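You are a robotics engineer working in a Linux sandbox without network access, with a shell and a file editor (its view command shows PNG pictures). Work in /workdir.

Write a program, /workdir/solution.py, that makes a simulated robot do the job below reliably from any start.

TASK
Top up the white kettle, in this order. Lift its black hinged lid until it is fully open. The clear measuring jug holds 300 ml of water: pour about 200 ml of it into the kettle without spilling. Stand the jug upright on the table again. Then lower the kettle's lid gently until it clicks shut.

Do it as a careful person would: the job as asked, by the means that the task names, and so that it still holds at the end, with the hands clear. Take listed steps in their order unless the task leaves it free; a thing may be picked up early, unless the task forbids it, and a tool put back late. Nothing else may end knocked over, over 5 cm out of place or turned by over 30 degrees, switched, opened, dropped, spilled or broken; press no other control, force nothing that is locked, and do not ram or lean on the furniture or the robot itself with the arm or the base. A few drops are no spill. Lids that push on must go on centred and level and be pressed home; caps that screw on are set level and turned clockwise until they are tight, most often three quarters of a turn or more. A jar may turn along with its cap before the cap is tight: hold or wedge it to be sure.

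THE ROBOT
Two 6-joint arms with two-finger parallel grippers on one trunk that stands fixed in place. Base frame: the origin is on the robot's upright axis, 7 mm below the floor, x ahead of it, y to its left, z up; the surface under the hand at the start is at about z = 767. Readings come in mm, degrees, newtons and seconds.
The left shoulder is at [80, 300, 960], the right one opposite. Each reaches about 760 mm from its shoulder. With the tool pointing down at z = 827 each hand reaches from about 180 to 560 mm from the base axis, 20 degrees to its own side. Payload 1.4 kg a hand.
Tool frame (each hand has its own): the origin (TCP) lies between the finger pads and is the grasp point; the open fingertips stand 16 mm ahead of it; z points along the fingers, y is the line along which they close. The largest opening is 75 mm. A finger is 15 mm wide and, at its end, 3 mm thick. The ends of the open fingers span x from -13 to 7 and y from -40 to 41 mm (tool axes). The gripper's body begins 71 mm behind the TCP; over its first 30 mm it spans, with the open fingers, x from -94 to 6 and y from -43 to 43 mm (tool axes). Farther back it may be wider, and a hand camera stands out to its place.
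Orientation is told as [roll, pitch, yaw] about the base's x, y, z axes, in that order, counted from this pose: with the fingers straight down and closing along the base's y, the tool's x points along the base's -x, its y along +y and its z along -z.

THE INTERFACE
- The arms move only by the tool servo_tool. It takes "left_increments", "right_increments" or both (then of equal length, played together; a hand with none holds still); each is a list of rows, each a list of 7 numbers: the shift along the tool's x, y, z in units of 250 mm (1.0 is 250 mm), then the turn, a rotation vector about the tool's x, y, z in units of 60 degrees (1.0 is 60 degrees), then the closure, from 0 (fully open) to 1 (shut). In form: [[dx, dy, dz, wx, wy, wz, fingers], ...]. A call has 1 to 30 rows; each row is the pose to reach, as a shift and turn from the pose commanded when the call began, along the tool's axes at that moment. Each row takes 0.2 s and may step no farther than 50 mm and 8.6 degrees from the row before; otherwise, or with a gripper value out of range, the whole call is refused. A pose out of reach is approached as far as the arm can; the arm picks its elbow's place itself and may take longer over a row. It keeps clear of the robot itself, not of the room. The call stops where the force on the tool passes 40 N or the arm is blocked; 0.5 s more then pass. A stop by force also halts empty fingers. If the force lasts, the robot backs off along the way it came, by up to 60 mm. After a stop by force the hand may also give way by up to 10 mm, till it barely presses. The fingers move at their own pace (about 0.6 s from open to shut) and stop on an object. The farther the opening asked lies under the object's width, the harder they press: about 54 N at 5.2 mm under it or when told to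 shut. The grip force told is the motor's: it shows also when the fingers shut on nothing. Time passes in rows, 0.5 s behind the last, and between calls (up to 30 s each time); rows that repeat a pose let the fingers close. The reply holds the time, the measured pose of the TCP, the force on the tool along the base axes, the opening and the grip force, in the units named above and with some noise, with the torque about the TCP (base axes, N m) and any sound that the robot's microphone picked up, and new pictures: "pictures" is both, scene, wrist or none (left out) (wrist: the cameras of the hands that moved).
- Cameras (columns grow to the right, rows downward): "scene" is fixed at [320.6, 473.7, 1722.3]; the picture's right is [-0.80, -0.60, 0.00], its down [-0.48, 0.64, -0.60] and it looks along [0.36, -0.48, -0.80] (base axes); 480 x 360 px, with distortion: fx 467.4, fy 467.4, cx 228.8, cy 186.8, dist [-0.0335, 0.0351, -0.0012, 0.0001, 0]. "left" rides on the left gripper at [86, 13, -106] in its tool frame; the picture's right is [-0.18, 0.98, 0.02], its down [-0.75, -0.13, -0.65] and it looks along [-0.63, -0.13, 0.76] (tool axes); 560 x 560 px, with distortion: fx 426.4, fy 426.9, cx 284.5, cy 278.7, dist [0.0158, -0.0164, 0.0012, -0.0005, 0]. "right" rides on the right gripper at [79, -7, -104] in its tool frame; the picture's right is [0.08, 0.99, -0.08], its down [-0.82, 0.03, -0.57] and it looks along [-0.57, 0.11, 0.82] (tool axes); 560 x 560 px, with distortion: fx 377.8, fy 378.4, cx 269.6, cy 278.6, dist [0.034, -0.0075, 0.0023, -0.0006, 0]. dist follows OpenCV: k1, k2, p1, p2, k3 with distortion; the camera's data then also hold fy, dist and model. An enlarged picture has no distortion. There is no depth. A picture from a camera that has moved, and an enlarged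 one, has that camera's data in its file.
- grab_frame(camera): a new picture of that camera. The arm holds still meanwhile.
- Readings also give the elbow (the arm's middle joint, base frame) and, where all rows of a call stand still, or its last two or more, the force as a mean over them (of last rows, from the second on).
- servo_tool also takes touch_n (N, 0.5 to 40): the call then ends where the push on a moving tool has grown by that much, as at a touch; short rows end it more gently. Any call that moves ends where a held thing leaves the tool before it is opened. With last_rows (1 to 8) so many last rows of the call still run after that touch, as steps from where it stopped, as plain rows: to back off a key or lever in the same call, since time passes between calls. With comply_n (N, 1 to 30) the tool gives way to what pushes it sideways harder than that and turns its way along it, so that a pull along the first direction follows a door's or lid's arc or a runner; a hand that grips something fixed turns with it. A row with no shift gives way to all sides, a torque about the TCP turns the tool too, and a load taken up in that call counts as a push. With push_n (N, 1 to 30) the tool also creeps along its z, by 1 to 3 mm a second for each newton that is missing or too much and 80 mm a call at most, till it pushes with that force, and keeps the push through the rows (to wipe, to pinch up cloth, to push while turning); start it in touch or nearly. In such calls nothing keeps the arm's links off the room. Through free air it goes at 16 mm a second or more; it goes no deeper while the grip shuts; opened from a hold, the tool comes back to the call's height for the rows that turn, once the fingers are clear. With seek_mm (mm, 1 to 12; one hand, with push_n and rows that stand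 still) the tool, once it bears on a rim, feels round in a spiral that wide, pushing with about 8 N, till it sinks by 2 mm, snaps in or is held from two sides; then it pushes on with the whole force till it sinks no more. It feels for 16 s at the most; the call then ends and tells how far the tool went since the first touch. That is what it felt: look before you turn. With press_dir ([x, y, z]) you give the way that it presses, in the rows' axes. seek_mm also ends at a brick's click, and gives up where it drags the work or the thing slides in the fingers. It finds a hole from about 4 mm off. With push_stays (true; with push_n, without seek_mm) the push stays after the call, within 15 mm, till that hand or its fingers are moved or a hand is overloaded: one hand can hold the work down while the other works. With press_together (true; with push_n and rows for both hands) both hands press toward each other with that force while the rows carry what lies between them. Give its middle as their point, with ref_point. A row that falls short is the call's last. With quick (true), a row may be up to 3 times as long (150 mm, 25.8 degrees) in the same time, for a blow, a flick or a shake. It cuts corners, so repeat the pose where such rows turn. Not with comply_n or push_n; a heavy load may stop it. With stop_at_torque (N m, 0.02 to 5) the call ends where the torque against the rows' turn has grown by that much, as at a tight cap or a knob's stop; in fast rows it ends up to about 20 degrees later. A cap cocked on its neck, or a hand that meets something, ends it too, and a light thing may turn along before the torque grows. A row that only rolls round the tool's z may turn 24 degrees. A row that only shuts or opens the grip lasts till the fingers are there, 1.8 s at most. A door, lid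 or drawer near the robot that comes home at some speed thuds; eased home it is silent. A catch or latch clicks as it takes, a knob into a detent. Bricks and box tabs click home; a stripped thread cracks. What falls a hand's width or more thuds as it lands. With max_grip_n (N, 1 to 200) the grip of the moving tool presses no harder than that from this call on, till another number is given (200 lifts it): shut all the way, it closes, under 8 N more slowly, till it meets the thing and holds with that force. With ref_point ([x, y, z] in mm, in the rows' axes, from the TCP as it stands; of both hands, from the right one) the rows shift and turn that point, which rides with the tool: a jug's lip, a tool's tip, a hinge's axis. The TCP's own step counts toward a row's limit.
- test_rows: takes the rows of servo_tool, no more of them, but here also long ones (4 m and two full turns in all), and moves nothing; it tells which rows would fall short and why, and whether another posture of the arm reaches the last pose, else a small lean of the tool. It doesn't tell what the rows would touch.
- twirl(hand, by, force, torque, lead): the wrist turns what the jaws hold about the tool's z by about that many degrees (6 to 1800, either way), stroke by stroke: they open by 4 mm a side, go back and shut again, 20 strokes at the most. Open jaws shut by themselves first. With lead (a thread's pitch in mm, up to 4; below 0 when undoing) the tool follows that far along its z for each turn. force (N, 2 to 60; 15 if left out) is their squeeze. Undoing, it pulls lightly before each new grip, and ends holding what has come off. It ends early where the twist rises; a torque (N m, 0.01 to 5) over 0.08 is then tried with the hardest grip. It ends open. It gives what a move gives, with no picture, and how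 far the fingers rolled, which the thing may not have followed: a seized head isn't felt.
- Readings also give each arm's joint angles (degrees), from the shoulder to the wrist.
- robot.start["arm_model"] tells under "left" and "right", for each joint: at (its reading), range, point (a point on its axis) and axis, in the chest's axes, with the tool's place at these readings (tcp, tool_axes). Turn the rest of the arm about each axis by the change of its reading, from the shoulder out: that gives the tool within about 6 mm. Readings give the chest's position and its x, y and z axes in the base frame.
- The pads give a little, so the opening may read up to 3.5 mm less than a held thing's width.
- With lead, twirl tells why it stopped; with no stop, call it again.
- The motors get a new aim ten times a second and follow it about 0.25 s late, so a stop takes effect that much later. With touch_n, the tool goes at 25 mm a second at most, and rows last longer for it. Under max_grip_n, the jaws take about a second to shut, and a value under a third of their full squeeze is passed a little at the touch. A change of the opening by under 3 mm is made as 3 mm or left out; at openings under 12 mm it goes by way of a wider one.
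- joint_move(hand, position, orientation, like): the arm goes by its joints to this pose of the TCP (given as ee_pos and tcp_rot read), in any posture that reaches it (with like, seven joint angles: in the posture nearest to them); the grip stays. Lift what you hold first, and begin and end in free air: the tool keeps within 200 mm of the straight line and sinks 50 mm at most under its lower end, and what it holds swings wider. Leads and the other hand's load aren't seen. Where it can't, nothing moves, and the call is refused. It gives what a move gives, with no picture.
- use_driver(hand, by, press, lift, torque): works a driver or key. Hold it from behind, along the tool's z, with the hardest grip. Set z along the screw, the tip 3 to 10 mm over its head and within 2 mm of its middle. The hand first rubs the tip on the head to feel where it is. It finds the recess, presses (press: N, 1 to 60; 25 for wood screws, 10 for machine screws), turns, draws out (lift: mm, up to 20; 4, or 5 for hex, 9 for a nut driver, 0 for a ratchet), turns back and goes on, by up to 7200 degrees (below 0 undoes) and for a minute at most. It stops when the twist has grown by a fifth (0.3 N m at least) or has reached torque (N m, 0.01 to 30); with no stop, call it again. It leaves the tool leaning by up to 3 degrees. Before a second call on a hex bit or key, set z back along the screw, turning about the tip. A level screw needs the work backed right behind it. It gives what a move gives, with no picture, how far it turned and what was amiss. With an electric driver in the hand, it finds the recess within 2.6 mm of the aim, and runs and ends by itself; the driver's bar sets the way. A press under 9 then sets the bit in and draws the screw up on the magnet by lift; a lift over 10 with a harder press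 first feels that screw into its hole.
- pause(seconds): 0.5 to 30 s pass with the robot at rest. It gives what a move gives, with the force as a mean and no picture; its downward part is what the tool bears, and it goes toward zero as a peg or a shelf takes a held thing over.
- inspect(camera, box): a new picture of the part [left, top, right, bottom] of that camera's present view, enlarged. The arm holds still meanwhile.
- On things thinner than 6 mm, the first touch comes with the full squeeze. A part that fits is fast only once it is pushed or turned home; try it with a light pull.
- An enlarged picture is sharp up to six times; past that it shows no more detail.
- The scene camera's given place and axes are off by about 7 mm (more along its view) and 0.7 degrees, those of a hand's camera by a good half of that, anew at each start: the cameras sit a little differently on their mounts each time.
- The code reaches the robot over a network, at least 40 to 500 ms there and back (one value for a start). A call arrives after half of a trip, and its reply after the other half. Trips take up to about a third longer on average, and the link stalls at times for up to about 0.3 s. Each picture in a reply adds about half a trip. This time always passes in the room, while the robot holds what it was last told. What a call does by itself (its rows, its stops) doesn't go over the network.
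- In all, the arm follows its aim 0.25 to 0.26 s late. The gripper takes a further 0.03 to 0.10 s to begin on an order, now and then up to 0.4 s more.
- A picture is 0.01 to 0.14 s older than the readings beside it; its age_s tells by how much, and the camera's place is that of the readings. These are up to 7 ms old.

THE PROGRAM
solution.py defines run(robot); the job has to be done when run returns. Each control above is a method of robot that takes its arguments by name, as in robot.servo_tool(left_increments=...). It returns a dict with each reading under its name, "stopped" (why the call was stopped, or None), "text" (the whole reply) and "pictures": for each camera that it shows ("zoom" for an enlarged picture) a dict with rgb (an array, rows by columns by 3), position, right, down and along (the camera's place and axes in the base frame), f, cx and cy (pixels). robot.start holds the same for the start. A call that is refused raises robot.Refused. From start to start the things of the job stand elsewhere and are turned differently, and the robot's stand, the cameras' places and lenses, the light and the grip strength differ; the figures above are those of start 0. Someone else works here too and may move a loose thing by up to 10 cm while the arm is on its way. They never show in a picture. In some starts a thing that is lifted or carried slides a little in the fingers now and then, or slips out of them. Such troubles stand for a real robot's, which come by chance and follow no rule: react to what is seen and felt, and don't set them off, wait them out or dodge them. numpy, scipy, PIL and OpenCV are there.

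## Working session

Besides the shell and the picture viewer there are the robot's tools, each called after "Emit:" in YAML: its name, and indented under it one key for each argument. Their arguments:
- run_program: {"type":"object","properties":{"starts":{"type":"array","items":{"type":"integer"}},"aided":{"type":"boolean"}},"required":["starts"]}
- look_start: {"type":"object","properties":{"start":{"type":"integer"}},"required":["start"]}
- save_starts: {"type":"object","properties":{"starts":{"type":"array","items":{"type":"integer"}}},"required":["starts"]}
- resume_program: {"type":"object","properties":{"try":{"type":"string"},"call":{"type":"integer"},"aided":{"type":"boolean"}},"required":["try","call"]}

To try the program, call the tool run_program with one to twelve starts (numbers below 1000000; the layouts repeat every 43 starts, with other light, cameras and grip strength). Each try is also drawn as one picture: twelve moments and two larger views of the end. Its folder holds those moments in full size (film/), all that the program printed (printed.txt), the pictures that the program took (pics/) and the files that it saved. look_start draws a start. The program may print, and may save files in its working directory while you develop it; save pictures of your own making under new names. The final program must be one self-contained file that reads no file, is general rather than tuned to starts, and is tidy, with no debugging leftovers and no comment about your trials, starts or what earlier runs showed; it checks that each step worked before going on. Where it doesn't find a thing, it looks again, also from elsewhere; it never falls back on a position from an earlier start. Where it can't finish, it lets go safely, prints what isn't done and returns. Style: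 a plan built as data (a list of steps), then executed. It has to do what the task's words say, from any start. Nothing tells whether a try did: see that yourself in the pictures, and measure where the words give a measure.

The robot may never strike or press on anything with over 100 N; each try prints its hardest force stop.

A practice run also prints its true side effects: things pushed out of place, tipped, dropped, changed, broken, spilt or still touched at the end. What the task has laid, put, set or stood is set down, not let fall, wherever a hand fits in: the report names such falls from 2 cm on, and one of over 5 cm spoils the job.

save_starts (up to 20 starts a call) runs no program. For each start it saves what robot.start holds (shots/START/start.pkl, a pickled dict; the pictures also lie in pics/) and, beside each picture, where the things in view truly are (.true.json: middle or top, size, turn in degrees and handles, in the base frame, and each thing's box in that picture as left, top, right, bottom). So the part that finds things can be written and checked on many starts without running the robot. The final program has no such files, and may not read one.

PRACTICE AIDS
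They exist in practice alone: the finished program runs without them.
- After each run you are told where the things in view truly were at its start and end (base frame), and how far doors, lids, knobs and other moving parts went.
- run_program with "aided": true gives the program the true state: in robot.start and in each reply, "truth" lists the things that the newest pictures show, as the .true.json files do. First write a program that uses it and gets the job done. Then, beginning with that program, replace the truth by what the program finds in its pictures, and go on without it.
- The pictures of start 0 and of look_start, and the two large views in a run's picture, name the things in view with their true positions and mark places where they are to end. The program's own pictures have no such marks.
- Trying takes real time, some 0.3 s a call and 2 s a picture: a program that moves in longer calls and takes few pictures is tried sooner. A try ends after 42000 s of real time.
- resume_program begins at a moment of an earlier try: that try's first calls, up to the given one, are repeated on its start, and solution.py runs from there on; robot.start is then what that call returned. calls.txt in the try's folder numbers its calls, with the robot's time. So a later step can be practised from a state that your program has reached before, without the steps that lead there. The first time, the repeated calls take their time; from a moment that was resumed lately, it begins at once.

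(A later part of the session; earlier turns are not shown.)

```bash
cd /workdir && sed -n 1010,1400p solution.py
```

```text
    swing, side, last_slope = grid(np.arange(-60, 16, 5), [1, -1], [15, 25, 35, 45])
    heading, column = swing * side, np.s_[:, None]
    lever = fork(heading[column], side[column], [(-70, 0, 222), (-34, 0, 184), (-34, 0, 195)], [45, 45, 5], FULL_GAP)
    arc = fork_on_lid(heading[column], side[column], last_slope[column], [0, 45, 90, 85], 60)
    paths = np.concatenate([lever, shift(z=[0, 0, 0, 20]) @ arc], 1)
    awkward = ((swing + 18) / 26) ** 2 + ((45 - last_slope) / 20) ** 2
    for hand in SIDE:
        strain = room._replace(lid=0).strain(hand, room.kettle @ paths, FULL_GAP, "kettle")
        yield cheapest(hand, strain + awkward, heading, side, last_slope)


def on_knob(heading, slope):
    """Tool pose in the lid's frame that takes the knob from two sides."""
    return shift(*KNOB) @ about("z", heading) @ about("y", slope) @ FORWARD @ shift(4, 0, -4)


def knob_ways(room, twist):
    heading, slope = grid(np.arange(0, 360, 10), [25, 30, 37, 45, 55, 70])
    grips = about("z", [0, twist / 2, twist]) @ on_knob(heading, slope)[:, None]
    paths = room.kettle @ np.concatenate([grips, shift(z=35) @ grips], 1)
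    for hand in SIDE:
        yield cheapest(hand, room.strain(hand, paths, 55, "kettle") + (70 - slope) / 40, heading, slope)


def pinch(around, lean, flip):
    """Tool pose in the jug's frame with one finger inside its wall and one outside.

    A finger is a flat wedge; it dips in until it is 50 mm wide at the rim.
    """
    back, front = np.tan(np.radians([lean, lean - 44.4]))
    depth = np.clip(50 / (back - front), 18, 48)
    return (about("z", around) @ shift(57, 0, 145) @ about("y", 3) @ shift(0, flip * depth * (back + front) / 2, -depth)
            @ about("x", lean * flip) @ about("z", 90 * flip) @ about("y", 180) @ shift(-7, 0, -28))


AROUND, LEAN, FLIP = grid(np.r_[-145:-39:15, 40:146:15], [-15, 0, 15, 30, 45, 58, 65, 70, 75], [1, -1])
PINCHES = pinch(AROUND, LEAN, FLIP)
PINCH_COSTS = ((LEAN - 22) / 30) ** 4 + (abs(AROUND) > 135)
# In a shallow pinch, or one near the spout, the tipped jug would swing.
POURING_COSTS = np.where((abs(AROUND) < 135) & (LEAN < 60), 5 * (abs(LEAN - 22) > 30), np.inf)


def tipped(heading, tilt):
    """Pose in the kettle's frame of the jug as it pours toward a heading."""
    tilt = np.asarray(tilt, float)
    aim = -18 - 14 * np.sin(np.radians(heading)) ** 2  # from the side, the jug must pass before the open lid
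    back, high = np.interp(tilt, [0, 35, 50], [88, 60, 10]), np.interp(tilt, [0, 35, 50, 75], [224, 240, 242, 224])
    return shift(aim) @ about("z", heading + 180) @ shift(back, 0, high) @ about("y", -tilt) @ shift(*-LIP)


def pouring_costs(room, hand, grips):
    """For each grip on the jug: the strain of its best pour, and that pour's heading."""
    headings = np.arange(-100, 101, 10)
    which, heading = grid(np.arange(len(grips)), headings)
    paths = room.kettle @ tipped(heading[:, None], [35, 50, 64, 78]) @ grips[which, None]
    costs = room._replace(lid=LID_OPEN, hold=inv(grips[which, None])).strain(hand, paths, 4) + (heading / 120) ** 4
    costs = costs.reshape(len(grips), -1)
    return costs.min(1), headings[costs.argmin(1)]


def tipping_ways(room, hand, heading):
    """Tool poses that begin to tip the carried jug beside the kettle, from as near upright as the arm allows."""
    tilts = np.linspace([0, 10, 20, 35], 35, 5, axis=1)
    paths = room.kettle @ tipped(heading, tilts) @ inv(room.hold)
    yield cheapest(hand, room.strain(hand, paths, 4) + tilts[:, 0] / 30, paths)


def picking_costs(room, hand, jugs, wanted):
    """For each pose of the jug (rows), the cost of taking it with each of the wanted pinches (columns)."""
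    costs = np.full((len(jugs), len(PINCHES)), np.inf)
    for row, jug in zip(costs, jugs):
        paths = shift(z=[0, 42]) @ jug @ PINCHES[wanted, None]
        row[wanted] = room._replace(jug=jug).strain(hand, paths, PINCH_GAP, "jug") + PINCH_COSTS[wanted]
    return costs


def serving_costs(room):
    """For each hand, the cost of pouring with each pinch."""
    return {hand: pouring_costs(room, hand, PINCHES)[0] + POURING_COSTS for hand in SIDE}


def serving_ways(room, pours):
    for hand, pour in pours.items():
        yield cheapest(hand, picking_costs(room, hand, [room.jug], np.isfinite(pour))[0] + pour, PINCHES)


def shifting_ways(room, pours, places):
    """Ways to stand the jug anew: where it can be taken for pouring, or else nearer to such a pose."""
    place, yaw = grid(np.arange(len(places)), np.arange(-180, 180, 20))
    jugs = pose(room.jug[:3, :3], places[place]) @ about("z", yaw)
    clear = from_kettle(apply(inv(room.kettle) @ jugs, JUG_BALLS[:, :3]), room.lid).min(1)
    free = clear > min(35, clear[(place == 0) & (yaw == 0)][0] - 3)
    jugs, yaw = jugs[free], yaw[free]
    serve = np.min([(picking_costs(room, hand, jugs, pour < 6) + pour).min(1) for hand, pour in pours.items()], 0)
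    apart = norm(jugs[:, None, :3, 3] - jugs[:, :3, 3], axis=-1) / 60 + abs(wrap(yaw[:, None] - yaw)) / 90
    ahead = (serve + apart + SHIFTING_COST * (apart > 0)).min(1) + norm(jugs[:, :3, 3] - room.jug[:3, 3], axis=1) / 200
    for hand in SIDE:
        take = picking_costs(room, hand, [room.jug], np.isfinite(PINCH_COSTS))[0]
        costs = take + picking_costs(room, hand, jugs, np.isfinite(take)) + (ahead + abs(yaw) / 200)[:, None]
        jug, grip = np.unravel_index(costs.argmin(), costs.shape)
        yield Way(costs.min() + SHIFTING_COST, hand, (PINCHES[grip], jugs[jug]))


def standing_ways(room, hand, goal, places):
    """Poses, near to a goal, in which the carried jug can be stood."""
    place, yaw = grid(np.arange(len(places)), np.arange(-60, 61, 10))
    jugs = pose(goal[:3, :3], places[place]) @ about("z", yaw)
    strain = room.strain(hand, shift(z=[0, 42]) @ jugs[:, None] @ inv(room.hold), PINCH_GAP, "table")
    yield cheapest(hand, strain / 2 + norm(places[place] - goal[:3, 3], axis=1) / 12 + abs(yaw) / 10, jugs)


def twisting_ways(room):
    """Ways to turn the kettle by its knob, or to leave it, so that its lid and its mouth are within reach."""
    for twist in (0, 20, -20, 40, -40, 60, -60, 80, -80, 100, -100):
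        turned = room._replace(kettle=room.kettle @ about("z", twist))
        cost = min(way.cost for way in fork_ways(turned)) + min(pour.min() for pour in serving_costs(turned).values())
        if not twist:
            yield Way(cost, None, None)
            if cost < TWISTING_COST + 1:
                return
        for way in knob_ways(room, twist):
            yield Way(cost + TWISTING_COST + abs(twist) / 50 + way.cost / 2, way.hand, (*way.choice, twist))


def viewing_ways(room, hand, mount, middle, distance, joints):
    """Tool poses, near to some joint angles, from which the hand's camera sees a point above its fingers."""
    heading, slope, roll = grid(np.arange(0, 360, 15), [20, 35, 50], np.arange(0, 360, 20))
    tools = (pose(place=middle) @ about("z", heading) @ about("y", slope) @ FORWARD @ about("z", roll)
             @ shift(z=-distance) @ about("x", -13) @ inv(mount))
    costs = 3 * room.strain(hand, tools[:, None] @ shift(z=[0, 25]), FULL_GAP)
    yield cheapest(hand, costs + norm(inverse(hand, tools)[0] - joints, axis=1), tools)


# ---------------------------------------------------------------- moving an arm

STIFFNESS = np.array([80, 80, 80, 10, 10, 10]) * 1000.  # N mm for each radian that a joint gives way
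FRICTION = np.radians([0.22, 0.62, 0.58, 0.42, 0.42, 0.38])  # so far a moving joint trails its command
BRISK, STEADY, GENTLE = (34, 6), (16, 3.5), (6, 2)  # mm and degrees a row
NO_FORCE = np.zeros(3)


class Arm:
    """Brings the true tool where it is wanted, allowing for the joints' offsets, friction and softness."""

    def __init__(self, robot, belief, hand):
        self.robot, self.belief, self.hand = robot, belief, hand
        self.commanded = read_tool(robot.start, hand)
        self.aim = inverse(hand, self.commanded)[0]
        self.lead, self.trim = np.zeros(6), np.zeros(6)
        self.gap, self.sounds = FULL_GAP, ""

    @property
    def joints(self):
        return self.belief.true_joints(self.hand)

    @property
    def tool(self):
        return self.belief.frame(self.hand)

    def give(self, joints, force, point):
        """How far the joints give way when a point of the tool bears with a force."""
        places = apply(forward(self.hand, joints[:, None] + 1e-4 * np.eye(7, 6, -1)), point)
        return ((places[:, 1:] - places[:, :1]) / 1e-4 * np.reshape(force, (-1, 1, 3))).sum(-1) / STIFFNESS

    def pass_through(self, joints, pace, gap=None, force=NO_FORCE, point=(0, 0, 0), wait=0.2):
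        """Move through true joint angles with an eased start and end, then wait for some seconds."""
        joints, gap = np.reshape(joints, (-1, 6)), self.gap if gap is None else gap
        aims = joints - self.belief.offsets(self.hand) + self.trim + self.give(joints, force, point)
        aims = np.linspace(np.vstack([self.aim, aims[:-1]]), aims, 8, axis=1).reshape(-1, 6)
        tools = forward(self.hand, aims)
        strides = norm(six_of(inv(tools[:-1]) @ tools[1:]).reshape(-1, 2, 3), axis=-1) / pace
        along = np.r_[0, np.cumsum(strides.max(1))]
        count = int(along[-1]) + 3
        speed = np.minimum(np.minimum(np.arange(count) + 1, count - np.arange(count)), 3)
        rows, gaps = [self.commanded], []
        for part in np.r_[np.cumsum(speed) / speed.sum(), np.ones(round(wait / 0.2))]:
            aim = np.array([np.interp(part * along[-1], along, one) for one in aims.T])
            self.lead, self.aim = np.clip(self.lead + 4 * (aim - self.aim), -FRICTION, FRICTION), aim
            steps = between(rows[-1], forward(self.hand, aim + self.lead), 49, 8.4)
            rows.extend(steps)
            gaps.extend([self.gap + min(part, 1) * (gap - self.gap)] * len(steps))
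        for call in np.array_split(np.arange(len(gaps)), -(-len(gaps) // 30)):
            self.send(np.array(rows)[call + 1], np.array(gaps)[call])

    def send(self, rows, gaps):
        steps = six_of(inv(self.commanded) @ rows) / [250, 250, 250, 60, 60, 60]
        closures = np.clip(1 - gaps / FULL_GAP, 0, 1)
        reply = self.robot.servo_tool(**{self.hand + "_increments": np.c_[steps, closures].tolist()})
        self.commanded, self.gap = rows[-1], gaps[-1]
        self.take_in(reply)
        if reply["stopped"] or any("out of reach" in key for key in reply):
            self.start_anew(reply)
            raise Setback(f"the {self.hand} arm stopped: {reply['stopped'] or 'out of reach'}")

    def take_in(self, reply):
        self.belief.moved(self.hand, read_tool(reply, self.hand))
        self.belief.gaps[self.hand] = reply[self.hand + "_finger_gap"]
        self.sounds += str(reply.get("heard", ""))

    def start_anew(self, reply):
        """After a move that was cut short, agree with the robot on what is commanded."""
        self.commanded = read_tool(reply, self.hand)
        self.aim, self.lead, self.trim = inverse(self.hand, self.commanded)[0], np.zeros(6), np.zeros(6)
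        if not reply["stopped"]:
            self.take_in(self.robot.joint_move(hand=self.hand, position=reply[self.hand + "_ee_pos"],
                                               orientation=reply[self.hand + "_tcp_rot"]))

    def follow(self, tools, pace=GENTLE, **how):
        joints, spare = inverse(self.hand, np.asarray(tools))
        if spare.min() < -1.5:
            raise Setback(f"the {self.hand} arm is at the end of its reach")
        self.pass_through(joints, pace, **how)

    def reach(self, tool, pace=GENTLE, spot=(0, 0, 0), lever=0.7, **how):
        """Move to a pose in free air, and trim away what a spot of the tool falls short by.

        A degree counts as so many mm as lever tells. The big joints stick and slip, so the wrist does the fine work.
        """
        self.follow(tool, pace, **how)
        for _ in range(3):
            tools = forward(self.hand, self.joints + np.radians(np.eye(7, 6, -1))) @ shift(*spot)
            misses = six_of(inv(tool @ shift(*spot)) @ tools) * np.repeat([1, lever], 3)
            slopes = (misses[1:] - misses[0]).T
            if norm(misses[0, :3]) < 8:
                slopes[:, :3] = 0
            step = -np.linalg.solve(slopes.T @ slopes + np.diag([4, 4, 4, 1, 1, 1]), slopes.T @ misses[0])
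            if norm(slopes @ step) < 2:
                break
            self.trim += np.radians(np.clip(0.8 * step, -3, 3))
            self.follow(tool, pace, **how)

    def rise(self, height, **how):
        """Go straight up, as far as the arm can."""
        tools = shift(z=np.linspace(0, height, 10)) @ self.tool
        joints, spare = inverse(self.hand, tools)
        self.pass_through(joints[np.minimum.accumulate(spare) >= min(spare[0], 0)], (10, 2), **how)

    def grip(self, gap):
        self.send(np.array([self.commanded] * 3), np.full(3, gap))

    def relax(self):
        """Stop pushing against whatever holds the tool."""
        self.trim = np.zeros(6)
        self.pass_through(self.joints, STEADY)


# ---------------------------------------------------------------- the steps

REST = {hand: np.radians([-10 * side, -40, 95, 75, 0, 70 * side]) for hand, side in SIDE.items()}
EMPTY_JUG_N = 1.7


class Job:
    """The actions and checks that the plan is made of."""

    def __init__(self, robot):
        self.belief = Belief(robot.start)
        self.eyes = Eyes(robot, self.belief)
        self.arms = {hand: Arm(robot, self.belief, hand) for hand in SIDE}
        self.arm = self.arms["left"]  # the one at work
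        self.twisted = 0  # how far the kettle has been turned
        self.heading = 0  # of the pour, in the kettle's frame
        self.water_at_first = self.water_before_pour = self.water_meant_to_stay = None

    @property
    def room(self):
        return Room.of(self.belief)

    @property
    def resting_room(self):
        return self.room._replace(arms={hand: chain(hand, REST[hand]) for hand in SIDE})

    @property
    def kettle(self):
        return self.belief.frame("kettle")

    @property
    def water(self):
        return volume_at(self.belief["level"])

    @property
    def poured(self):
        return self.water_before_pour - self.water if self.water_before_pour else 0

    @property
    def clicked(self):
        return any("click" in arm.sounds for arm in self.arms.values())

    @property
    def has_jug(self):
        return self.belief.holder and 0.8 < self.belief.gaps[self.arm.hand] < 16

    def bearing_jug(self, water=None):
        """The force and its point with which the hand carries the jug, if it does."""
        if not self.belief.holder:
            return {}
        weight = EMPTY_JUG_N + 0.0098 * np.asarray(self.water if water is None else water)
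        return {"force": weight[..., None] * UP, "point": apply(self.room.hold, (2, 0, 48))}

    # ---- getting about

    def travel(self, joints, gap=None):
        way = self.room.route(self.arm.hand, self.arm.joints, joints, max(self.arm.gap, gap or 0))
        self.arm.trim = np.zeros(6)
        self.arm.pass_through(way, STEADY if self.belief.holder else BRISK, gap, **self.bearing_jug())

    def travel_to(self, tool, gap=None):
        joints, spare = inverse(self.arm.hand, tool)
        if spare < 0:
            raise Setback(f"the {self.arm.hand} arm doesn't reach its goal")
        self.travel(joints, gap)

    def rest(self):
        if not self.hands_are_clear():
            self.travel(REST[self.arm.hand], FULL_GAP)

    def hands_are_clear(self):
        return all(norm(arm.joints - REST[hand]) < 0.2 for hand, arm in self.arms.items())

    def choose(self, ways, what):
        """Take the best of the ways that are open with both arms at rest, and put its arm to work."""
        way = best_way(ways(self.resting_room), what)
        self.work_with(way.hand or self.arm.hand)
        return way.choice

    def work_with(self, hand):
        if hand != self.arm.hand:
            self.rest()
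            self.arm = self.arms[hand]

    def raise_arms(self):
        """Go straight up at first, with the fingers together so that they hook nothing."""
        for hand, arm in self.arms.items():
            arm.grip(15)
            arm.rise(110)
            arm.pass_through([arm.joints - np.radians([0, 25, 0, 0, 0, 0]), REST[hand]], BRISK, FULL_GAP)

    # ---- looking

    def face(self, middle, distance, joints):
        hand = self.arm.hand
        ways = viewing_ways(self.room, hand, self.belief.mounts[hand], middle, distance, joints)
        self.travel_to(*best_way(ways, "a place to look from").choice, FULL_GAP)

    def find(self, name):
        """Search with the scene camera, and then with the hands' cameras from several places."""
        if self.eyes.search(name, "scene"):
            return
        for hand, x, y in (("left", 500, -150), ("right", 500, 150), ("right", 720, -150), ("right", 600, -550)):
            self.work_with(hand)
            self.face((x, y, self.belief["table"] + 70), 560, REST[hand])
            if self.eyes.search(name, hand) or self.eyes.search(name, "scene"):
                return
        raise Setback(f"the {name} is nowhere to be seen")

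    def find_things(self):
        self.find("kettle")
        self.find("jug")

    def things_are_found(self):
        return self.room.known

    def watch(self, name):
        """Make sure that a thing is still where it was, and measure it."""
        before, eyes, hand = self.belief.frame(name), self.eyes, self.arm.hand
        if not (eyes.from_afar("scene", name) | eyes.from_hand(hand, name) or eyes.from_afar(OTHER[hand], name)):
            raise Setback(f"the {name} doesn't show where it stood")
        if (abs(six_of(inv(before) @ self.belief.frame(name))) > [35, 35, 35, 15, 15, 15]).any():
            raise Setback(f"the {name} has moved")

    def look_at(self, name, joints):
        """Look at the whole of a thing, with the arm not far from some joint angles."""
        self.face(apply(self.belief.frame(name), LOOKS[name].middle), 2.3 * LOOKS[name].size, joints)
        self.watch(name)

    def learn_offsets(self, name, joints):
        """Look at a thing in unlike postures, as long as it's unsure how far the joints are off."""
        for sign in np.sign(joints[5]) * np.array([-1, 1]):
            if self.belief.spread(self.arm.hand + " offset").max() > 0.55:
                self.look_at(name, np.r_[joints[:4], 0, sign * 1.2])

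    def gauge(self, name, part, guesses):
        """Measure the lid's angle or the water's level afresh."""
        self.face(apply(self.belief.frame(name), LOOKS[name].middle), 2.3 * LOOKS[name].size, self.arm.joints)
        views = self.eyes.both_views(self.arm.hand, name)
        self.eyes.settle(name, views, part, guesses, 3)
        if not any([self.eyes.track(name, camera, view) for camera, view in views.items()]):
            raise Setback(f"the {name} doesn't show where it stood")
        return self.belief[part]

    def approach(self, name, hover, gap):
```

```bash
cd /workdir && sed -n 1400,1704p solution.py
```

```text
    def approach(self, name, hover, gap):
        """Come to a pose in a thing's frame, and measure the thing from there."""
        joints = inverse(self.arm.hand, self.belief.frame(name) @ hover)[0]
        self.learn_offsets(name, joints)
        self.look_at(name, joints)
        self.travel_to(self.belief.frame(name) @ hover, gap)
        self.watch(name)

    # ---- the kettle

    def take_knob(self, heading, slope):
        grip = lid_pose(self.belief["lid"]) @ on_knob(heading, slope)
        self.approach("kettle", shift(z=35) @ grip, 55)
        self.arm.reach(self.kettle @ grip)
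        self.arm.grip(0)
        if not 12 < self.belief.gaps[self.arm.hand] < 30:
            raise Setback("the fingers missed the knob")
        return inv(self.kettle) @ self.arm.tool

    def leave_knob(self):
        self.arm.relax()
        self.arm.grip(55)
        self.arm.rise(40)

    def twist_kettle(self, heading, slope, twist):
        grip = self.take_knob(heading, slope)
        x, y, yaw = self.belief["kettle"]
        self.arm.follow(self.kettle @ about("z", np.linspace(0, twist + 3 * np.sign(twist), 12)) @ grip, (12, 3))
        self.belief.suppose("kettle", [x, y, yaw + twist], [10, 10, 8])
        self.twisted += twist
        self.leave_knob()
        self.look_at("kettle", self.arm.joints)
        self.twisted += self.belief["kettle"][2] - yaw - twist

    def turn_kettle(self):
        choice = self.choose(twisting_ways, "the kettle")
        if choice:
            self.twist_kettle(*choice)

    def turn_kettle_back(self):
        if not self.kettle_is_back():
            self.twist_kettle(*self.choose(lambda room: knob_ways(room, -self.twisted), "the knob"), -self.twisted)

    def lift_lid(self):
        """Lever the lid out of its catch with a fingertip in the spout, then raise it along its arc."""
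        heading, side, last_slope = self.choose(fork_ways, "the lid")
        self.approach("kettle", fork(heading, side, (-66, 0, 220), 45, FULL_GAP), FULL_GAP)
        lever = self.kettle @ fork_in_spout(heading, side)
        self.arm.reach(lever[0], spot=(1, -side * FULL_GAP / 2, 16))
        self.arm.follow(lever[1:])
        self.belief.doubt = self.belief.loosened({"kettle": [4, 4, 3]})
        self.arm.follow(self.kettle @ fork_on_lid(heading, side, last_slope, [8, 14, 22], FULL_GAP))
        angles, gaps = np.linspace(22, 89, 12), np.linspace(FULL_GAP, 60, 12)
        arc = self.kettle @ fork_on_lid(heading, side, last_slope, angles, gaps)
        if arc[0, 2, 3] - self.arm.tool[2, 3] > 24:
            self.arm.follow(lever[[-2, 3, 0]])
            raise Setback("the lid's catch didn't give")
        self.arm.follow(arc, (9, 3), gap=60)
        self.belief.suppose("lid", LID_OPEN, 2)
        self.arm.trim = np.zeros(6)
        back = np.array([(0, 0, 2), (-8, 0, 10), (-60, 0, 15)]) @ self.kettle[:3, :3].T
        self.arm.follow(pose(place=back) @ self.arm.tool, (10, 3))

    def lower_lid(self):
        """Draw the lid out of its upright rest, and let it down on a finger until it lies on its catch."""
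        heading, side, slope = self.choose(fork_ways, "the lid")
        hook, gaps = fork_over_lid(heading, side, slope)
        self.approach("kettle", shift(-25, 0, 24) @ hook[0], gaps[0])
        self.arm.reach(self.kettle @ shift(z=16) @ hook[0], spot=(1, side * gaps[0] / 2, 16))
        self.arm.follow(self.kettle @ shift(z=-4) @ hook[0])
        self.arm.follow(self.kettle @ shift(z=-4) @ hook, gap=gaps[-1])
        self.arm.follow(self.kettle @ fork_on_lid(heading, side, slope, [52, 44, 36], np.array([41, 50, 60])), gap=60)
        for arm in self.arms.values():
            arm.sounds = ""
        tips = [(-30, 0, 194), (-38, 0, 191), (-50, 0, 196), (-66, 0, 220)]
        way_out = fork(heading, side, tips, [22, 34, 40, 40], 60)
        self.arm.follow(self.kettle @ np.vstack([fork_on_lid(heading, side, slope, [28, 20, 12], 60), way_out]), (4, 2))
        self.belief.suppose("lid", 3, 2)
        self.belief.doubt = self.belief.loosened({"kettle": [3, 3, 2]})

    def press_lid(self):
        """Hold the knob and bear down on it, harder and harder, until the catch clicks."""
        self.take_knob(*self.choose(lambda room: knob_ways(room, 0), "the knob"))
        joints = inverse(self.arm.hand, shift(z=-3) @ self.arm.tool)[0]
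        self.arm.trim = np.zeros(6)
        for newtons in (10, 17, 23, 28, 33):
            self.arm.pass_through(joints, (14, 3), force=-newtons * UP)
            if self.clicked:
                break
        self.belief.suppose("lid", 1, 2)
        self.arm.pass_through(joints, (14, 3))
        self.leave_knob()

    def lid_is_open(self):
        return self.gauge("kettle", "lid", LID_GUESSES) > LID_OPEN - 6

    def lid_is_down(self):
        return self.gauge("kettle", "lid", LID_GUESSES) < 12

    def lid_is_shut(self):
        return self.clicked and self.gauge("kettle", "lid", LID_GUESSES) < 6

    def kettle_is_back(self):
        return abs(self.twisted) < 15

    # ---- the jug

    def sees_held_jug(self, in_haste=False):
        """Measure how the jug sits in the fingers. Tells whether it showed."""
        eyes, hand = self.eyes, self.arm.hand
        self.belief.doubt = self.belief.loosened({"hold": CREEP, hand + " play": PLAY})
        views = eyes.both_views(hand, "jug")
        if not in_haste:
            eyes.follow_slide(views)
        seen = eyes.track("jug", hand, views[hand])
        return eyes.track("jug", "scene", views["scene"], may_have_slid=not seen) or seen

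    def watch_held_jug(self):
        if not (self.has_jug and self.sees_held_jug()):
            raise Setback("the jug doesn't show in the hand")

    def lift_jug(self, grip):
        self.approach("jug", shift(z=42) @ grip, PINCH_GAP)
        self.water_at_first = self.water_at_first or self.water
        self.arm.reach(self.belief.frame("jug") @ grip)
        self.arm.grip(0)
        self.belief.took_jug(self.arm.hand)
        if not self.has_jug:
            raise Setback("the fingers missed the jug's wall")
        self.arm.trim = np.zeros(6)
        self.arm.follow(shift(z=[0, 42]) @ self.arm.tool, (10, 2), **self.bearing_jug())
        self.watch_held_jug()

    def put_jug(self, goal, places):
        """Stand the jug at one of some places, let go once the table bears it, and draw the fingers out."""
        def tool(height):
            return shift(z=self.belief["table"] - place[2, 3] + height) @ place @ inv(self.room.hold)

        place, = best_way(standing_ways(self.room, self.arm.hand, goal, places), "the table").choice
        self.travel_to(tool(40))
        self.watch_held_jug()
        self.arm.reach(tool(16), lever=2, **self.bearing_jug())
        self.arm.follow(tool(-6), (4, 1), **self.bearing_jug())
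        self.arm.follow(tool(-3), (8, 2))
        self.let_jug_go()

    def let_jug_go(self):
        self.arm.relax()
        self.arm.grip(PINCH_GAP)
        self.belief.left_jug()
        self.arm.rise(46)

    def bring_jug(self):
        """Stand the jug anew where it can't be taken for pouring as it stands."""
        for _ in range(3):
            room = self.resting_room
            pours = serving_costs(room)
            as_it_stands = min(way.cost for way in serving_ways(room, pours))
            if as_it_stands < SHIFTING_COST + 0.5:
                return
            self.rest()
            ways = [Way(as_it_stands, None, None), *shifting_ways(room, pours, self.free_places())]
            choice = self.choose(lambda room: ways, "the jug")
            if not choice:
                return
            grip, goal = choice
            self.lift_jug(grip)
            self.put_jug(goal, goal[:3, 3] + polar(*grid([0, 20], np.arange(0, 360, 45)), 0))
            self.look_at("jug", self.arm.joints)

    def free_places(self):
        """Where the jug stands, and bare places close by or toward the robot and the kettle."""
        jug = self.belief.stand("jug")[:3, 3]
        goals = np.array([*SHOULDER.values(), self.kettle[:3, 3], self.kettle[:3, 3] - (250, 0, 0)])
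        farther = np.multiply.outer([110, 175, 240], unit((goals - jug) * (1, 1, 0))).reshape(-1, 3)
        places = jug + np.vstack([polar(50, np.arange(0, 360, 45), 0), farther])
        return np.vstack([jug, places[self.eyes.bare_table("scene", places)]])

    def take_jug(self):
        self.lift_jug(*self.choose(lambda room: serving_ways(room, serving_costs(room)), "the jug"))

    def pouring(self, tilt):
        return self.kettle @ tipped(self.heading, tilt) @ inv(self.room.hold)

    def aim_jug(self):
        """Bring the jug's lip over the kettle's mouth, tipped nearly so far that the water runs."""
        if not self.eyes.from_afar("scene", "kettle"):
            self.eyes.search("kettle", "scene")
        hand, dry = self.arm.hand, tilt_keeping(self.water) - 9.5
        costs, headings = pouring_costs(self.room, hand, inv(self.room.hold)[None])
        self.heading, = best_way([cheapest(hand, costs, headings)], "the kettle's mouth").choice
        tipping, = best_way(tipping_ways(self.room, hand, self.heading), "the kettle's side").choice
        self.travel_to(tipping[0])
        self.arm.follow(tipping, STEADY, **self.bearing_jug())
        self.watch_held_jug()
        self.watch("kettle")
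        self.arm.follow(self.pouring(np.linspace(35, dry, 5)), STEADY, **self.bearing_jug())
        self.eyes.from_hand(hand, "kettle")
        self.watch_held_jug()
        self.arm.reach(self.pouring(dry), spot=apply(self.room.hold, LIP), lever=3, **self.bearing_jug())

    def pour(self):
        """Pour most of what is due, see how far the jug really leans, and tip it on for the rest.

        The flow is kept up throughout, since a trickle would run down the jug's wall.
        The arm's rising as its load runs out is allowed for, and so is the shortfall of a pour before this one.
        """
        self.water_before_pour = self.water_before_pour or self.water
        water, goal = self.water, self.water_before_pour - POURED_ML
        if self.water_meant_to_stay:
            goal -= np.clip(0.4 * (water - self.water_meant_to_stay), 0, ABOUT_ML)
        tilts = np.linspace(tilt_of(self.belief.frame("jug")), tilt_keeping(goal), 8)
        further = overtilt(self.heading, water - goal)
        loads = np.minimum(kept_at(tilts - further), water)
        down, back = self.pouring(tilts), self.pouring(np.linspace(tilts[-1], 35, 6))
        try:
            self.arm.follow(down, (9, 2.5), **self.bearing_jug(loads))
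            self.sees_held_jug(in_haste=True)
            self.belief.suppose("level", level_of(goal), 3)
            seen, wanted = tilt_of(self.belief.frame("jug")), tilts[-1] + further
            rest = min(kept_at(seen), water) - kept_at(wanted)
            last = self.pouring(tilt_of(down[-1] @ self.room.hold) + wanted - seen)
            self.arm.follow(last, wait=0.4, **self.bearing_jug(loads[-1] - rest))
            self.water_meant_to_stay = goal
        finally:
            nearest = norm((back - self.arm.tool)[:, :3, :3], axis=(1, 2)).argmin()
            self.arm.follow(back[nearest:], (24, 5), **self.bearing_jug())

    def stand_jug(self):
        self.put_jug(self.room.jug, self.free_places())

    def enough_is_poured(self):
        """See that the jug stands upright, and read from it how much has gone."""
        self.gauge("jug", "level", self.belief["level"] + np.array([0, -6, 6]))
        return self.poured > POURED_ML - SHORT_ML

    # ---- after a setback

    def let_go(self):
        """Put down what is held, and draw the hand back."""
        if self.has_jug:
            self.stand_jug()
        else:
            if self.belief.holder:
                self.belief.left_jug()
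            self.arm.relax()
            self.arm.grip(max(self.arm.gap, PINCH_GAP))
            self.arm.rise(45)
        self.rest()

    def recover(self):
        self.let_go()
        self.find_things()


# ---------------------------------------------------------------- the plan

Step = namedtuple("Step", "what actions check")
PLAN = [
    Step("raise the arms", [Job.raise_arms], Job.hands_are_clear),
    Step("find the kettle and the jug", [Job.find_things], Job.things_are_found),
    Step("lift the lid", [Job.turn_kettle, Job.lift_lid], Job.lid_is_open),
    Step("pour, and stand the jug", [Job.bring_jug, Job.take_jug, Job.aim_jug, Job.pour, Job.stand_jug],
         Job.enough_is_poured),
    Step("lower the lid", [Job.lower_lid], Job.lid_is_down),
    Step("click the lid shut", [Job.press_lid], Job.lid_is_shut),
    Step("leave the kettle turned as it was", [Job.turn_kettle_back], Job.kettle_is_back),
    Step("take the hands clear", [Job.rest], Job.hands_are_clear),
]
TRIES = 6


def carry_out(job, step, troubles):
    """Do a step until its check holds. Tells whether it does."""
    for attempt in range(TRIES):
        try:
            if attempt:
                job.recover()
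                if step.check(job):
                    return True
            for action in step.actions:
                action(job)
            if step.check(job):
                return True
            print(f"{step.what}: the check doesn't hold yet")
        except troubles as trouble:
            print(f"{step.what}: {trouble}")
    return False


def run(robot):
    job, troubles = Job(robot), (Setback, robot.Refused, ValueError)
    for number, step in enumerate(PLAN):
        if not carry_out(job, step, troubles):
            try:
                job.let_go()
            except troubles as trouble:
                print(f"let go: {trouble}")
            print("Not done:", "; ".join(step.what for step in PLAN[number:]))
            return
    print(f"Poured {job.poured:.0f} of {job.water_before_pour:.0f} ml; the jug stands and the lid is shut.")
    if job.poured > POURED_ML + ABOUT_ML:
        print(f"Not done to measure: that is more than about {POURED_ML} ml.")
    if job.water_at_first - job.water_before_pour > SPILT_ML:
        print(f"Not done without spilling: the jug held {job.water_at_first:.0f} ml at first.")
```

```bash
cd /workdir/runs/053_start353265 && ls && cat printed.txt && wc -l calls.txt && tail -n 130 calls.txt | cut -c1-200 | head -100
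```

```text
calls.txt
film
film.png
pics
printed.txt
solution.py
pour, and stand the jug: the left arm is at the end of its reach
pour, and stand the jug: the left arm is at the end of its reach
pour, and stand the jug: the left arm is at the end of its reach
pour, and stand the jug: the left arm stopped: stopped in row 18 (left hand): the held thing left the tool; the commanded pose is now the measured one
Poured 234 of 283 ml; the jug stands and the lid is shut.
Not done to measure: that is more than about 200 ml.
297 calls.txt
168 321.1 s grab_frame
169 321.2 s inspect
170 323.4 s inspect
171 323.8 s grab_frame
172 324.3 s grab_frame
173 330.1 s servo_tool
174 330.2 s grab_frame
175 330.4 s inspect
176 334.3 s servo_tool
177 336.7 s servo_tool
178 338.9 s servo_tool
179 340.4 s servo_tool
180 341.8 s servo_tool
181 344.0 s servo_tool
182 348.9 s servo_tool
183 349.0 s grab_frame
184 349.4 s inspect
185 352.0 s grab_frame
186 352.4 s inspect
187 358.3 s servo_tool
188 358.3 s grab_frame
189 358.4 s inspect
190 363.9 s servo_tool
191 364.0 s inspect
192 364.3 s grab_frame
193 367.6 s servo_tool
194 367.6 s inspect
195 368.0 s grab_frame
196 370.9 s servo_tool
197 372.3 s servo_tool
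198 375.2 s servo_tool
199 375.3 s grab_frame
200 375.5 s inspect
201 377.8 s inspect
202 382.8 s servo_tool
203 384.2 s servo_tool
204 385.6 s servo_tool
205 387.8 s servo_tool
206 392.3 s servo_tool
207 392.4 s grab_frame
208 392.8 s inspect
209 395.5 s grab_frame
210 396.0 s inspect
211 397.1 s inspect
212 398.2 s inspect
213 403.8 s servo_tool
214 403.8 s grab_frame
215 404.0 s inspect
216 409.3 s servo_tool
217 409.4 s inspect
218 409.7 s grab_frame
219 412.1 s servo_tool
220 412.2 s inspect
221 412.6 s grab_frame
222 415.5 s servo_tool
223 416.9 s servo_tool
224 419.7 s servo_tool
225 419.8 s grab_frame
226 419.9 s inspect
227 422.2 s inspect
228 427.2 s servo_tool
229 430.6 s servo_tool
230 430.7 s grab_frame
231 430.8 s inspect
232 432.8 s inspect
233 433.2 s grab_frame
234 435.9 s servo_tool
235 436.0 s grab_frame
236 436.4 s grab_frame
237 436.6 s inspect
238 440.0 s servo_tool
239 441.4 s servo_tool
240 444.6 s servo_tool
241 444.7 s grab_frame
242 444.8 s inspect
243 447.0 s servo_tool
244 450.0 s servo_tool
245 450.0 s grab_frame
246 455.1 s servo_tool
247 455.2 s grab_frame
248 455.3 s inspect
249 459.3 s servo_tool
250 461.7 s servo_tool
251 463.4 s servo_tool
252 464.8 s servo_tool
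253 466.4 s servo_tool
254 468.6 s servo_tool
255 470.7 s servo_tool
256 470.8 s grab_frame
257 470.9 s inspect
258 476.7 s servo_tool
259 482.0 s servo_tool
260 482.1 s inspect
261 482.5 s grab_frame
262 485.9 s servo_tool
263 485.9 s inspect
264 486.6 s grab_frame
265 489.1 s servo_tool
266 490.7 s servo_tool
267 492.1 s servo_tool
```

```bash
cd /workdir/dev && ls && cat tail.py && cat draw.py && cat build.sh && cat smoke.py | head -120
```

```text
a.png
after_carry.txt
b.png
before_carry.txt
both.sh
build.sh
carry_probe.txt
draw.py
ed.py
exp
final_035.py
final_045.py
final_049.py
final_052.py
final_053.py
j.png
k.png
kin0.py
lg.sh
load.py
lv.py
lv2.py
m0.png
m1.png
m2.png
mk.sh
mont.py
o1.txt
o2.txt
obs.pkl
pic.py
pours.pkl
pours.txt
s1.txt
s2.txt
shapefit.py
show.py
smoke.py
src
src_049
t1.py
t10.py
t11.py
t12.py
t13.py
t14.py
t15.py
t16.py
t17.py
t18.py
t19.py
t2.py
t20.py
t21.py
t22.py
t23.py
t24.py
t25.py
t26.py
t3.py
t4.py
t5.py
t6.py
t7.py
t8.py
t9.py
tab.py
tail.py
tr1.py
tr2.py
tr3.py
x1.py
x2.py
x3.py
x4.py
x5.py
z.py


# ================= DEV
import pickle,time,traceback
np.set_printoptions(precision=1,suppress=True,linewidth=200)
_log=open('log.txt','w');_N=[0];TR={}
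def log(*a): print(f'[{_N[0]}]',*a,file=_log,flush=True)
def tfr(n):
    t=TR[n];return shift(*t['centre'][:2],t['foot_top_z'][0])@about('z',t['yaw'])@shift(-31.5 if n=='kettle' else -15)
def tru():
    o=[]
    for n in('kettle','measuring jug'):
        if n in TR:o+=[n[0],tfr(n)[:3,3].round(),TR[n]['yaw'],TR[n]['tilt'] or '']
    return ' '.join(map(str,o+['lid',TR['kettle lid']['now']])) if 'kettle lid' in TR else ''
class Rec:
    def __init__(s,robot):
        s.r=robot;s.start=robot.start;s.Refused=robot.Refused;s.f=open('log.pkl','wb');pickle.dump(('start',{},robot.start),s.f);TR.update({t['name']:t for t in robot.start.get('truth',[])})
    def __getattr__(s,k):
        def f(**kw):
            _N[0]+=1;r=getattr(s.r,k)(**kw);pickle.dump((k,kw,r),s.f);s.f.flush();TR.update({t['name']:t for t in r.get('truth',[])});s.last=r
            x={k:v for k,v in r.items() if k not in s.start and k not in('truth','pictures','text') and 'allow' not in k and 'mean' not in k and v}
            if x and k=='servo_tool':log('EXTRA',x)
            return r
        return f
def _wrap(cls,name,after):
    f=getattr(cls,name)
    def g(s,*a,**k):
        r=f(s,*a,**k);after(s,r,*a,**k);return r
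    setattr(cls,name,g)
_F=[];_ff=open('fits.pkl','wb');_fg=open('frames.pkl','wb')
def _tr(s,r,name,camera,view,may_have_slid=True):
    B=s.belief;fs=_F[-1 if name in SIDE or not may_have_slid else -2:];fr,val,_=B.expect(name,camera);out=placed(s.looks_of(name).outline,fr,val,np.zeros(7))
    sh=np.s_[:] if name in SIDE else s.unhidden(camera,apply(B.camera(camera),out[:,:2].mean(1)));out=out[sh]
    pickle.dump((_N[0],name,camera,r,fr,val,sh,B.holder,fs[-1].score),_fg);_fg.flush()
    pickle.dump((_N[0],name,r,out,s.looks_of(name).faint),_ff);_ff.flush()
    if name in SIDE or fs[0].score==0:return
    log(' see',name,camera,'ok' if r else 'NO',*['%.2f/%.0f'%(f.match,f.score) for f in fs],fs[0].change,'->',*((B['hold'],'tilt %.1f'%tilt_of(B.frame('jug'))) if name=='jug' and B.holder else (B[name],'%.1f'%val)))
_wrap(Eyes,'fit',lambda s,r,*a:_F.append(r));_wrap(Eyes,'track',_tr)
def _pt(s,r,joints,*a,**k):
    q=np.reshape(joints,(-1,6))[-1];T=forward(s.hand,q);l=s.robot.last
    log(s.hand[0],'t%.0f'%l['time_s'],T[:3,3].round(),'miss',s.tool[:3,3]-T[:3,3],np.degrees(s.joints-q),'gap',l[s.hand+'_finger_gap'],*(['TILT %.1f'%tilt_of(s.belief.frame('jug')),TR['measuring jug']['tilt']] if s.belief.holder and TR else ['lid',TR['kettle lid']['now']] if TR else []))
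_wrap(Arm,'pass_through',_pt)
_bw=best_way
def best_way(ways,what):
    w=_bw(ways,what)
    if 'look' not in what:log('WAY',what,'%.1f'%w.cost,w.hand,[(c if np.ndim(c)==0 else c[0,:3,3].round() if np.ndim(c)==3 else [(int(AROUND[i]),int(LEAN[i]),int(FLIP[i])) for i in range(len(PINCHES)) if np.allclose(PINCHES[i],c)] or np.r_[c[:2,3],bearing(c[:3,0])].round()) for c in map(lambda c:c.item() if isinstance(c,np.generic) else c,w.choice or [])])
    return w
def _act(name):
    f=getattr(Job,name)
    def g(s,*a,**k):
        log('>>',name);t=time.process_time()
        try:return f(s,*a,**k)
        except Exception as e:log('!!',name,repr(e));raise
        finally:
            log('<<',name,'cpu%.0f'%(time.process_time()-t),tru(),'tab %.1f'%s.belief['table'])
            d={k:v for k,v in vars(s).items() if k not in('eyes','arms','arm','belief')}
            pickle.dump((d,vars(s.belief),{h:{k:v for k,v in vars(a).items() if k not in('robot','belief')} for h,a in s.arms.items()},s.arm.hand,s.eyes.robot.start),open(f'state{_N[0]}.pkl','wb'))
    g.__name__=name;setattr(Job,name,g)
for _n in 'raise_arms find_things turn_kettle lift_lid bring_jug take_jug aim_jug pour stand_jug lower_lid press_lid turn_kettle_back recover'.split():
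    if hasattr(Job,_n):_act(_n)
if 'PLAN' in globals():PLAN[:]=[s._replace(actions=[getattr(Job,a.__name__) for a in s.actions]) for s in PLAN]
def restore(robot,path):
    d,b,arms,h,start=pickle.load(open('/workdir/runs/'+path+'.pkl','rb'));robot.start=start;job=Job(robot);vars(job).update(d);vars(job.belief).update(b)
    for k in arms:vars(job.arms[k]).update(arms[k])
    job.arm=job.arms[h];return job
_run=globals().get('run')
def run(robot):
    try:globals().get('trial',_run)(Rec(robot))
    except Exception:log(traceback.format_exc());print('CRASH')
import glob,secrets
used={int(d.split('start')[-1]) for d in glob.glob('/workdir/runs/*_start*') if d.split('start')[-1].isdigit()}
S=[]
while len(S)<12:
    s=secrets.randbelow(10**6)
    if s not in used:S.append(s)
print(S,[s%43 for s in S])
# build.sh [final | trialfile]
cd /workdir/dev; python - "$1" <<'P'
import glob,sys
s='\n\n\n'.join(open(f).read().strip('\n') for f in sorted(glob.glob('src/*.py')))+'\n'
if sys.argv[1]!='final':s+=open('tail.py').read()+(open(sys.argv[1]).read() if sys.argv[1] else '')
compile(s,'s','exec');open('/workdir/solution.py','w').write(s)
P
# offline dry run: ideal robot, ideal eyes.  smoke.py SCATTER seeds...
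import load as M,io,contextlib,traceback
from load import *
M.FRICTION=np.zeros(6);M.STIFFNESS=np.full(6,1e15)
class Fake:
    class Refused(Exception):pass
    def __init__(s,st):s.start=st;s.T={h:read_tool(st,h) for h in SIDE};s.n=0;s.picks=0;s.p=[];s.sp=99
    def servo_tool(s,**k):
        (key,rows),=k.items();h=key.split('_')[0];rows=np.array(rows);assert len(rows)<=30;P=s.T[h]@nudge(rows[:,:6]*[250,250,250,60,60,60]);s.T[h]=T=P[-1];s.n+=1
        g=max(75*(1-rows[-1,6]),22 if norm(apply(inv(s.B.frame('kettle')),T[:3,3])-KNOB)<20 else 6)
        return {h+'_ee_pos':T[:3,3],h+'_tcp_rot':Rotation.from_matrix((T@about('y',180))[:3,:3]).as_euler('xyz',degrees=True),h+'_finger_gap':g,'stopped':None,'heard':'click'}
class E:
    def __init__(s,r,B):s.r,s.B=r,B;r.B=B
    def search(s,n,c):
        if n not in s.B.found:F=s.r.F[n];s.B.suppose(n,[*F[:2,3],bearing(F[:3,0])],1);s.B.suppose('table',F[2,3],1);s.B.found.add(n)
        return True
    def from_hand(s,h,n):i=s.B.index[h+' offset'];s.B.doubt[i,i]*=.1;return True
    def bare_table(s,c,p):return (norm(p[:,:2],axis=1)>400)&(s.r.g.random(len(p))<.8)
    def both_views(s,h,n):return {h:None,'scene':None}
    def __getattr__(s,k):return lambda *a,**k:True
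M.Eyes=E;tj=Belief.took_jug
def took(s,h):R.picks+=1;tj(s,h)
lj=Job.lift_jug
def lift(s,g):
    i=abs(M.PINCHES-g).sum((1,2)).argmin();R.p.append('%s%d/%d'%(s.arm.hand[0],M.AROUND[i],M.LEAN[i]));lj(s,g)
Job.lift_jug=lift;import os;V=[]
exec(os.environ.get('X',''),vars(M))
Belief.took_jug=took;sc=float(sys.argv[1]);ok=[]
for s in map(int,sys.argv[2:]):
    R=Fake(shot(s%43));R.g=g=np.random.default_rng(s);K,J=layout(s%43);z=g.normal(0,3)
    while 1:
        d=g.normal(0,4,(2,2));d[g.integers(2)]+=polar(g.uniform(.3,1)*sc,g.uniform(0,360),0)[:2];R.F={n:shift(*v,z)@F@about('z',g.normal(0,1+sc/8)) for n,F,v in zip(('kettle','jug'),(K,J),d)}
        if from_kettle(apply(inv(R.F['kettle'])@R.F['jug'],JUG_BALLS[:,:3]),0).min()>18:break
    o=io.StringIO()
    with contextlib.redirect_stdout(o):
        try:run(R)
        except Exception:print(traceback.format_exc()[-300:])
    t=o.getvalue().strip().split('\n')
    if len(t)>1:print(s,s%43,d.round().ravel(),t[0][:80],'|',t[-1][:28])
    else:ok.append(R.picks)
    V.append('%d:%s'%(s,','.join(R.p)))
print(*V)
print('clean',len(ok),'picks',np.bincount(ok))
```

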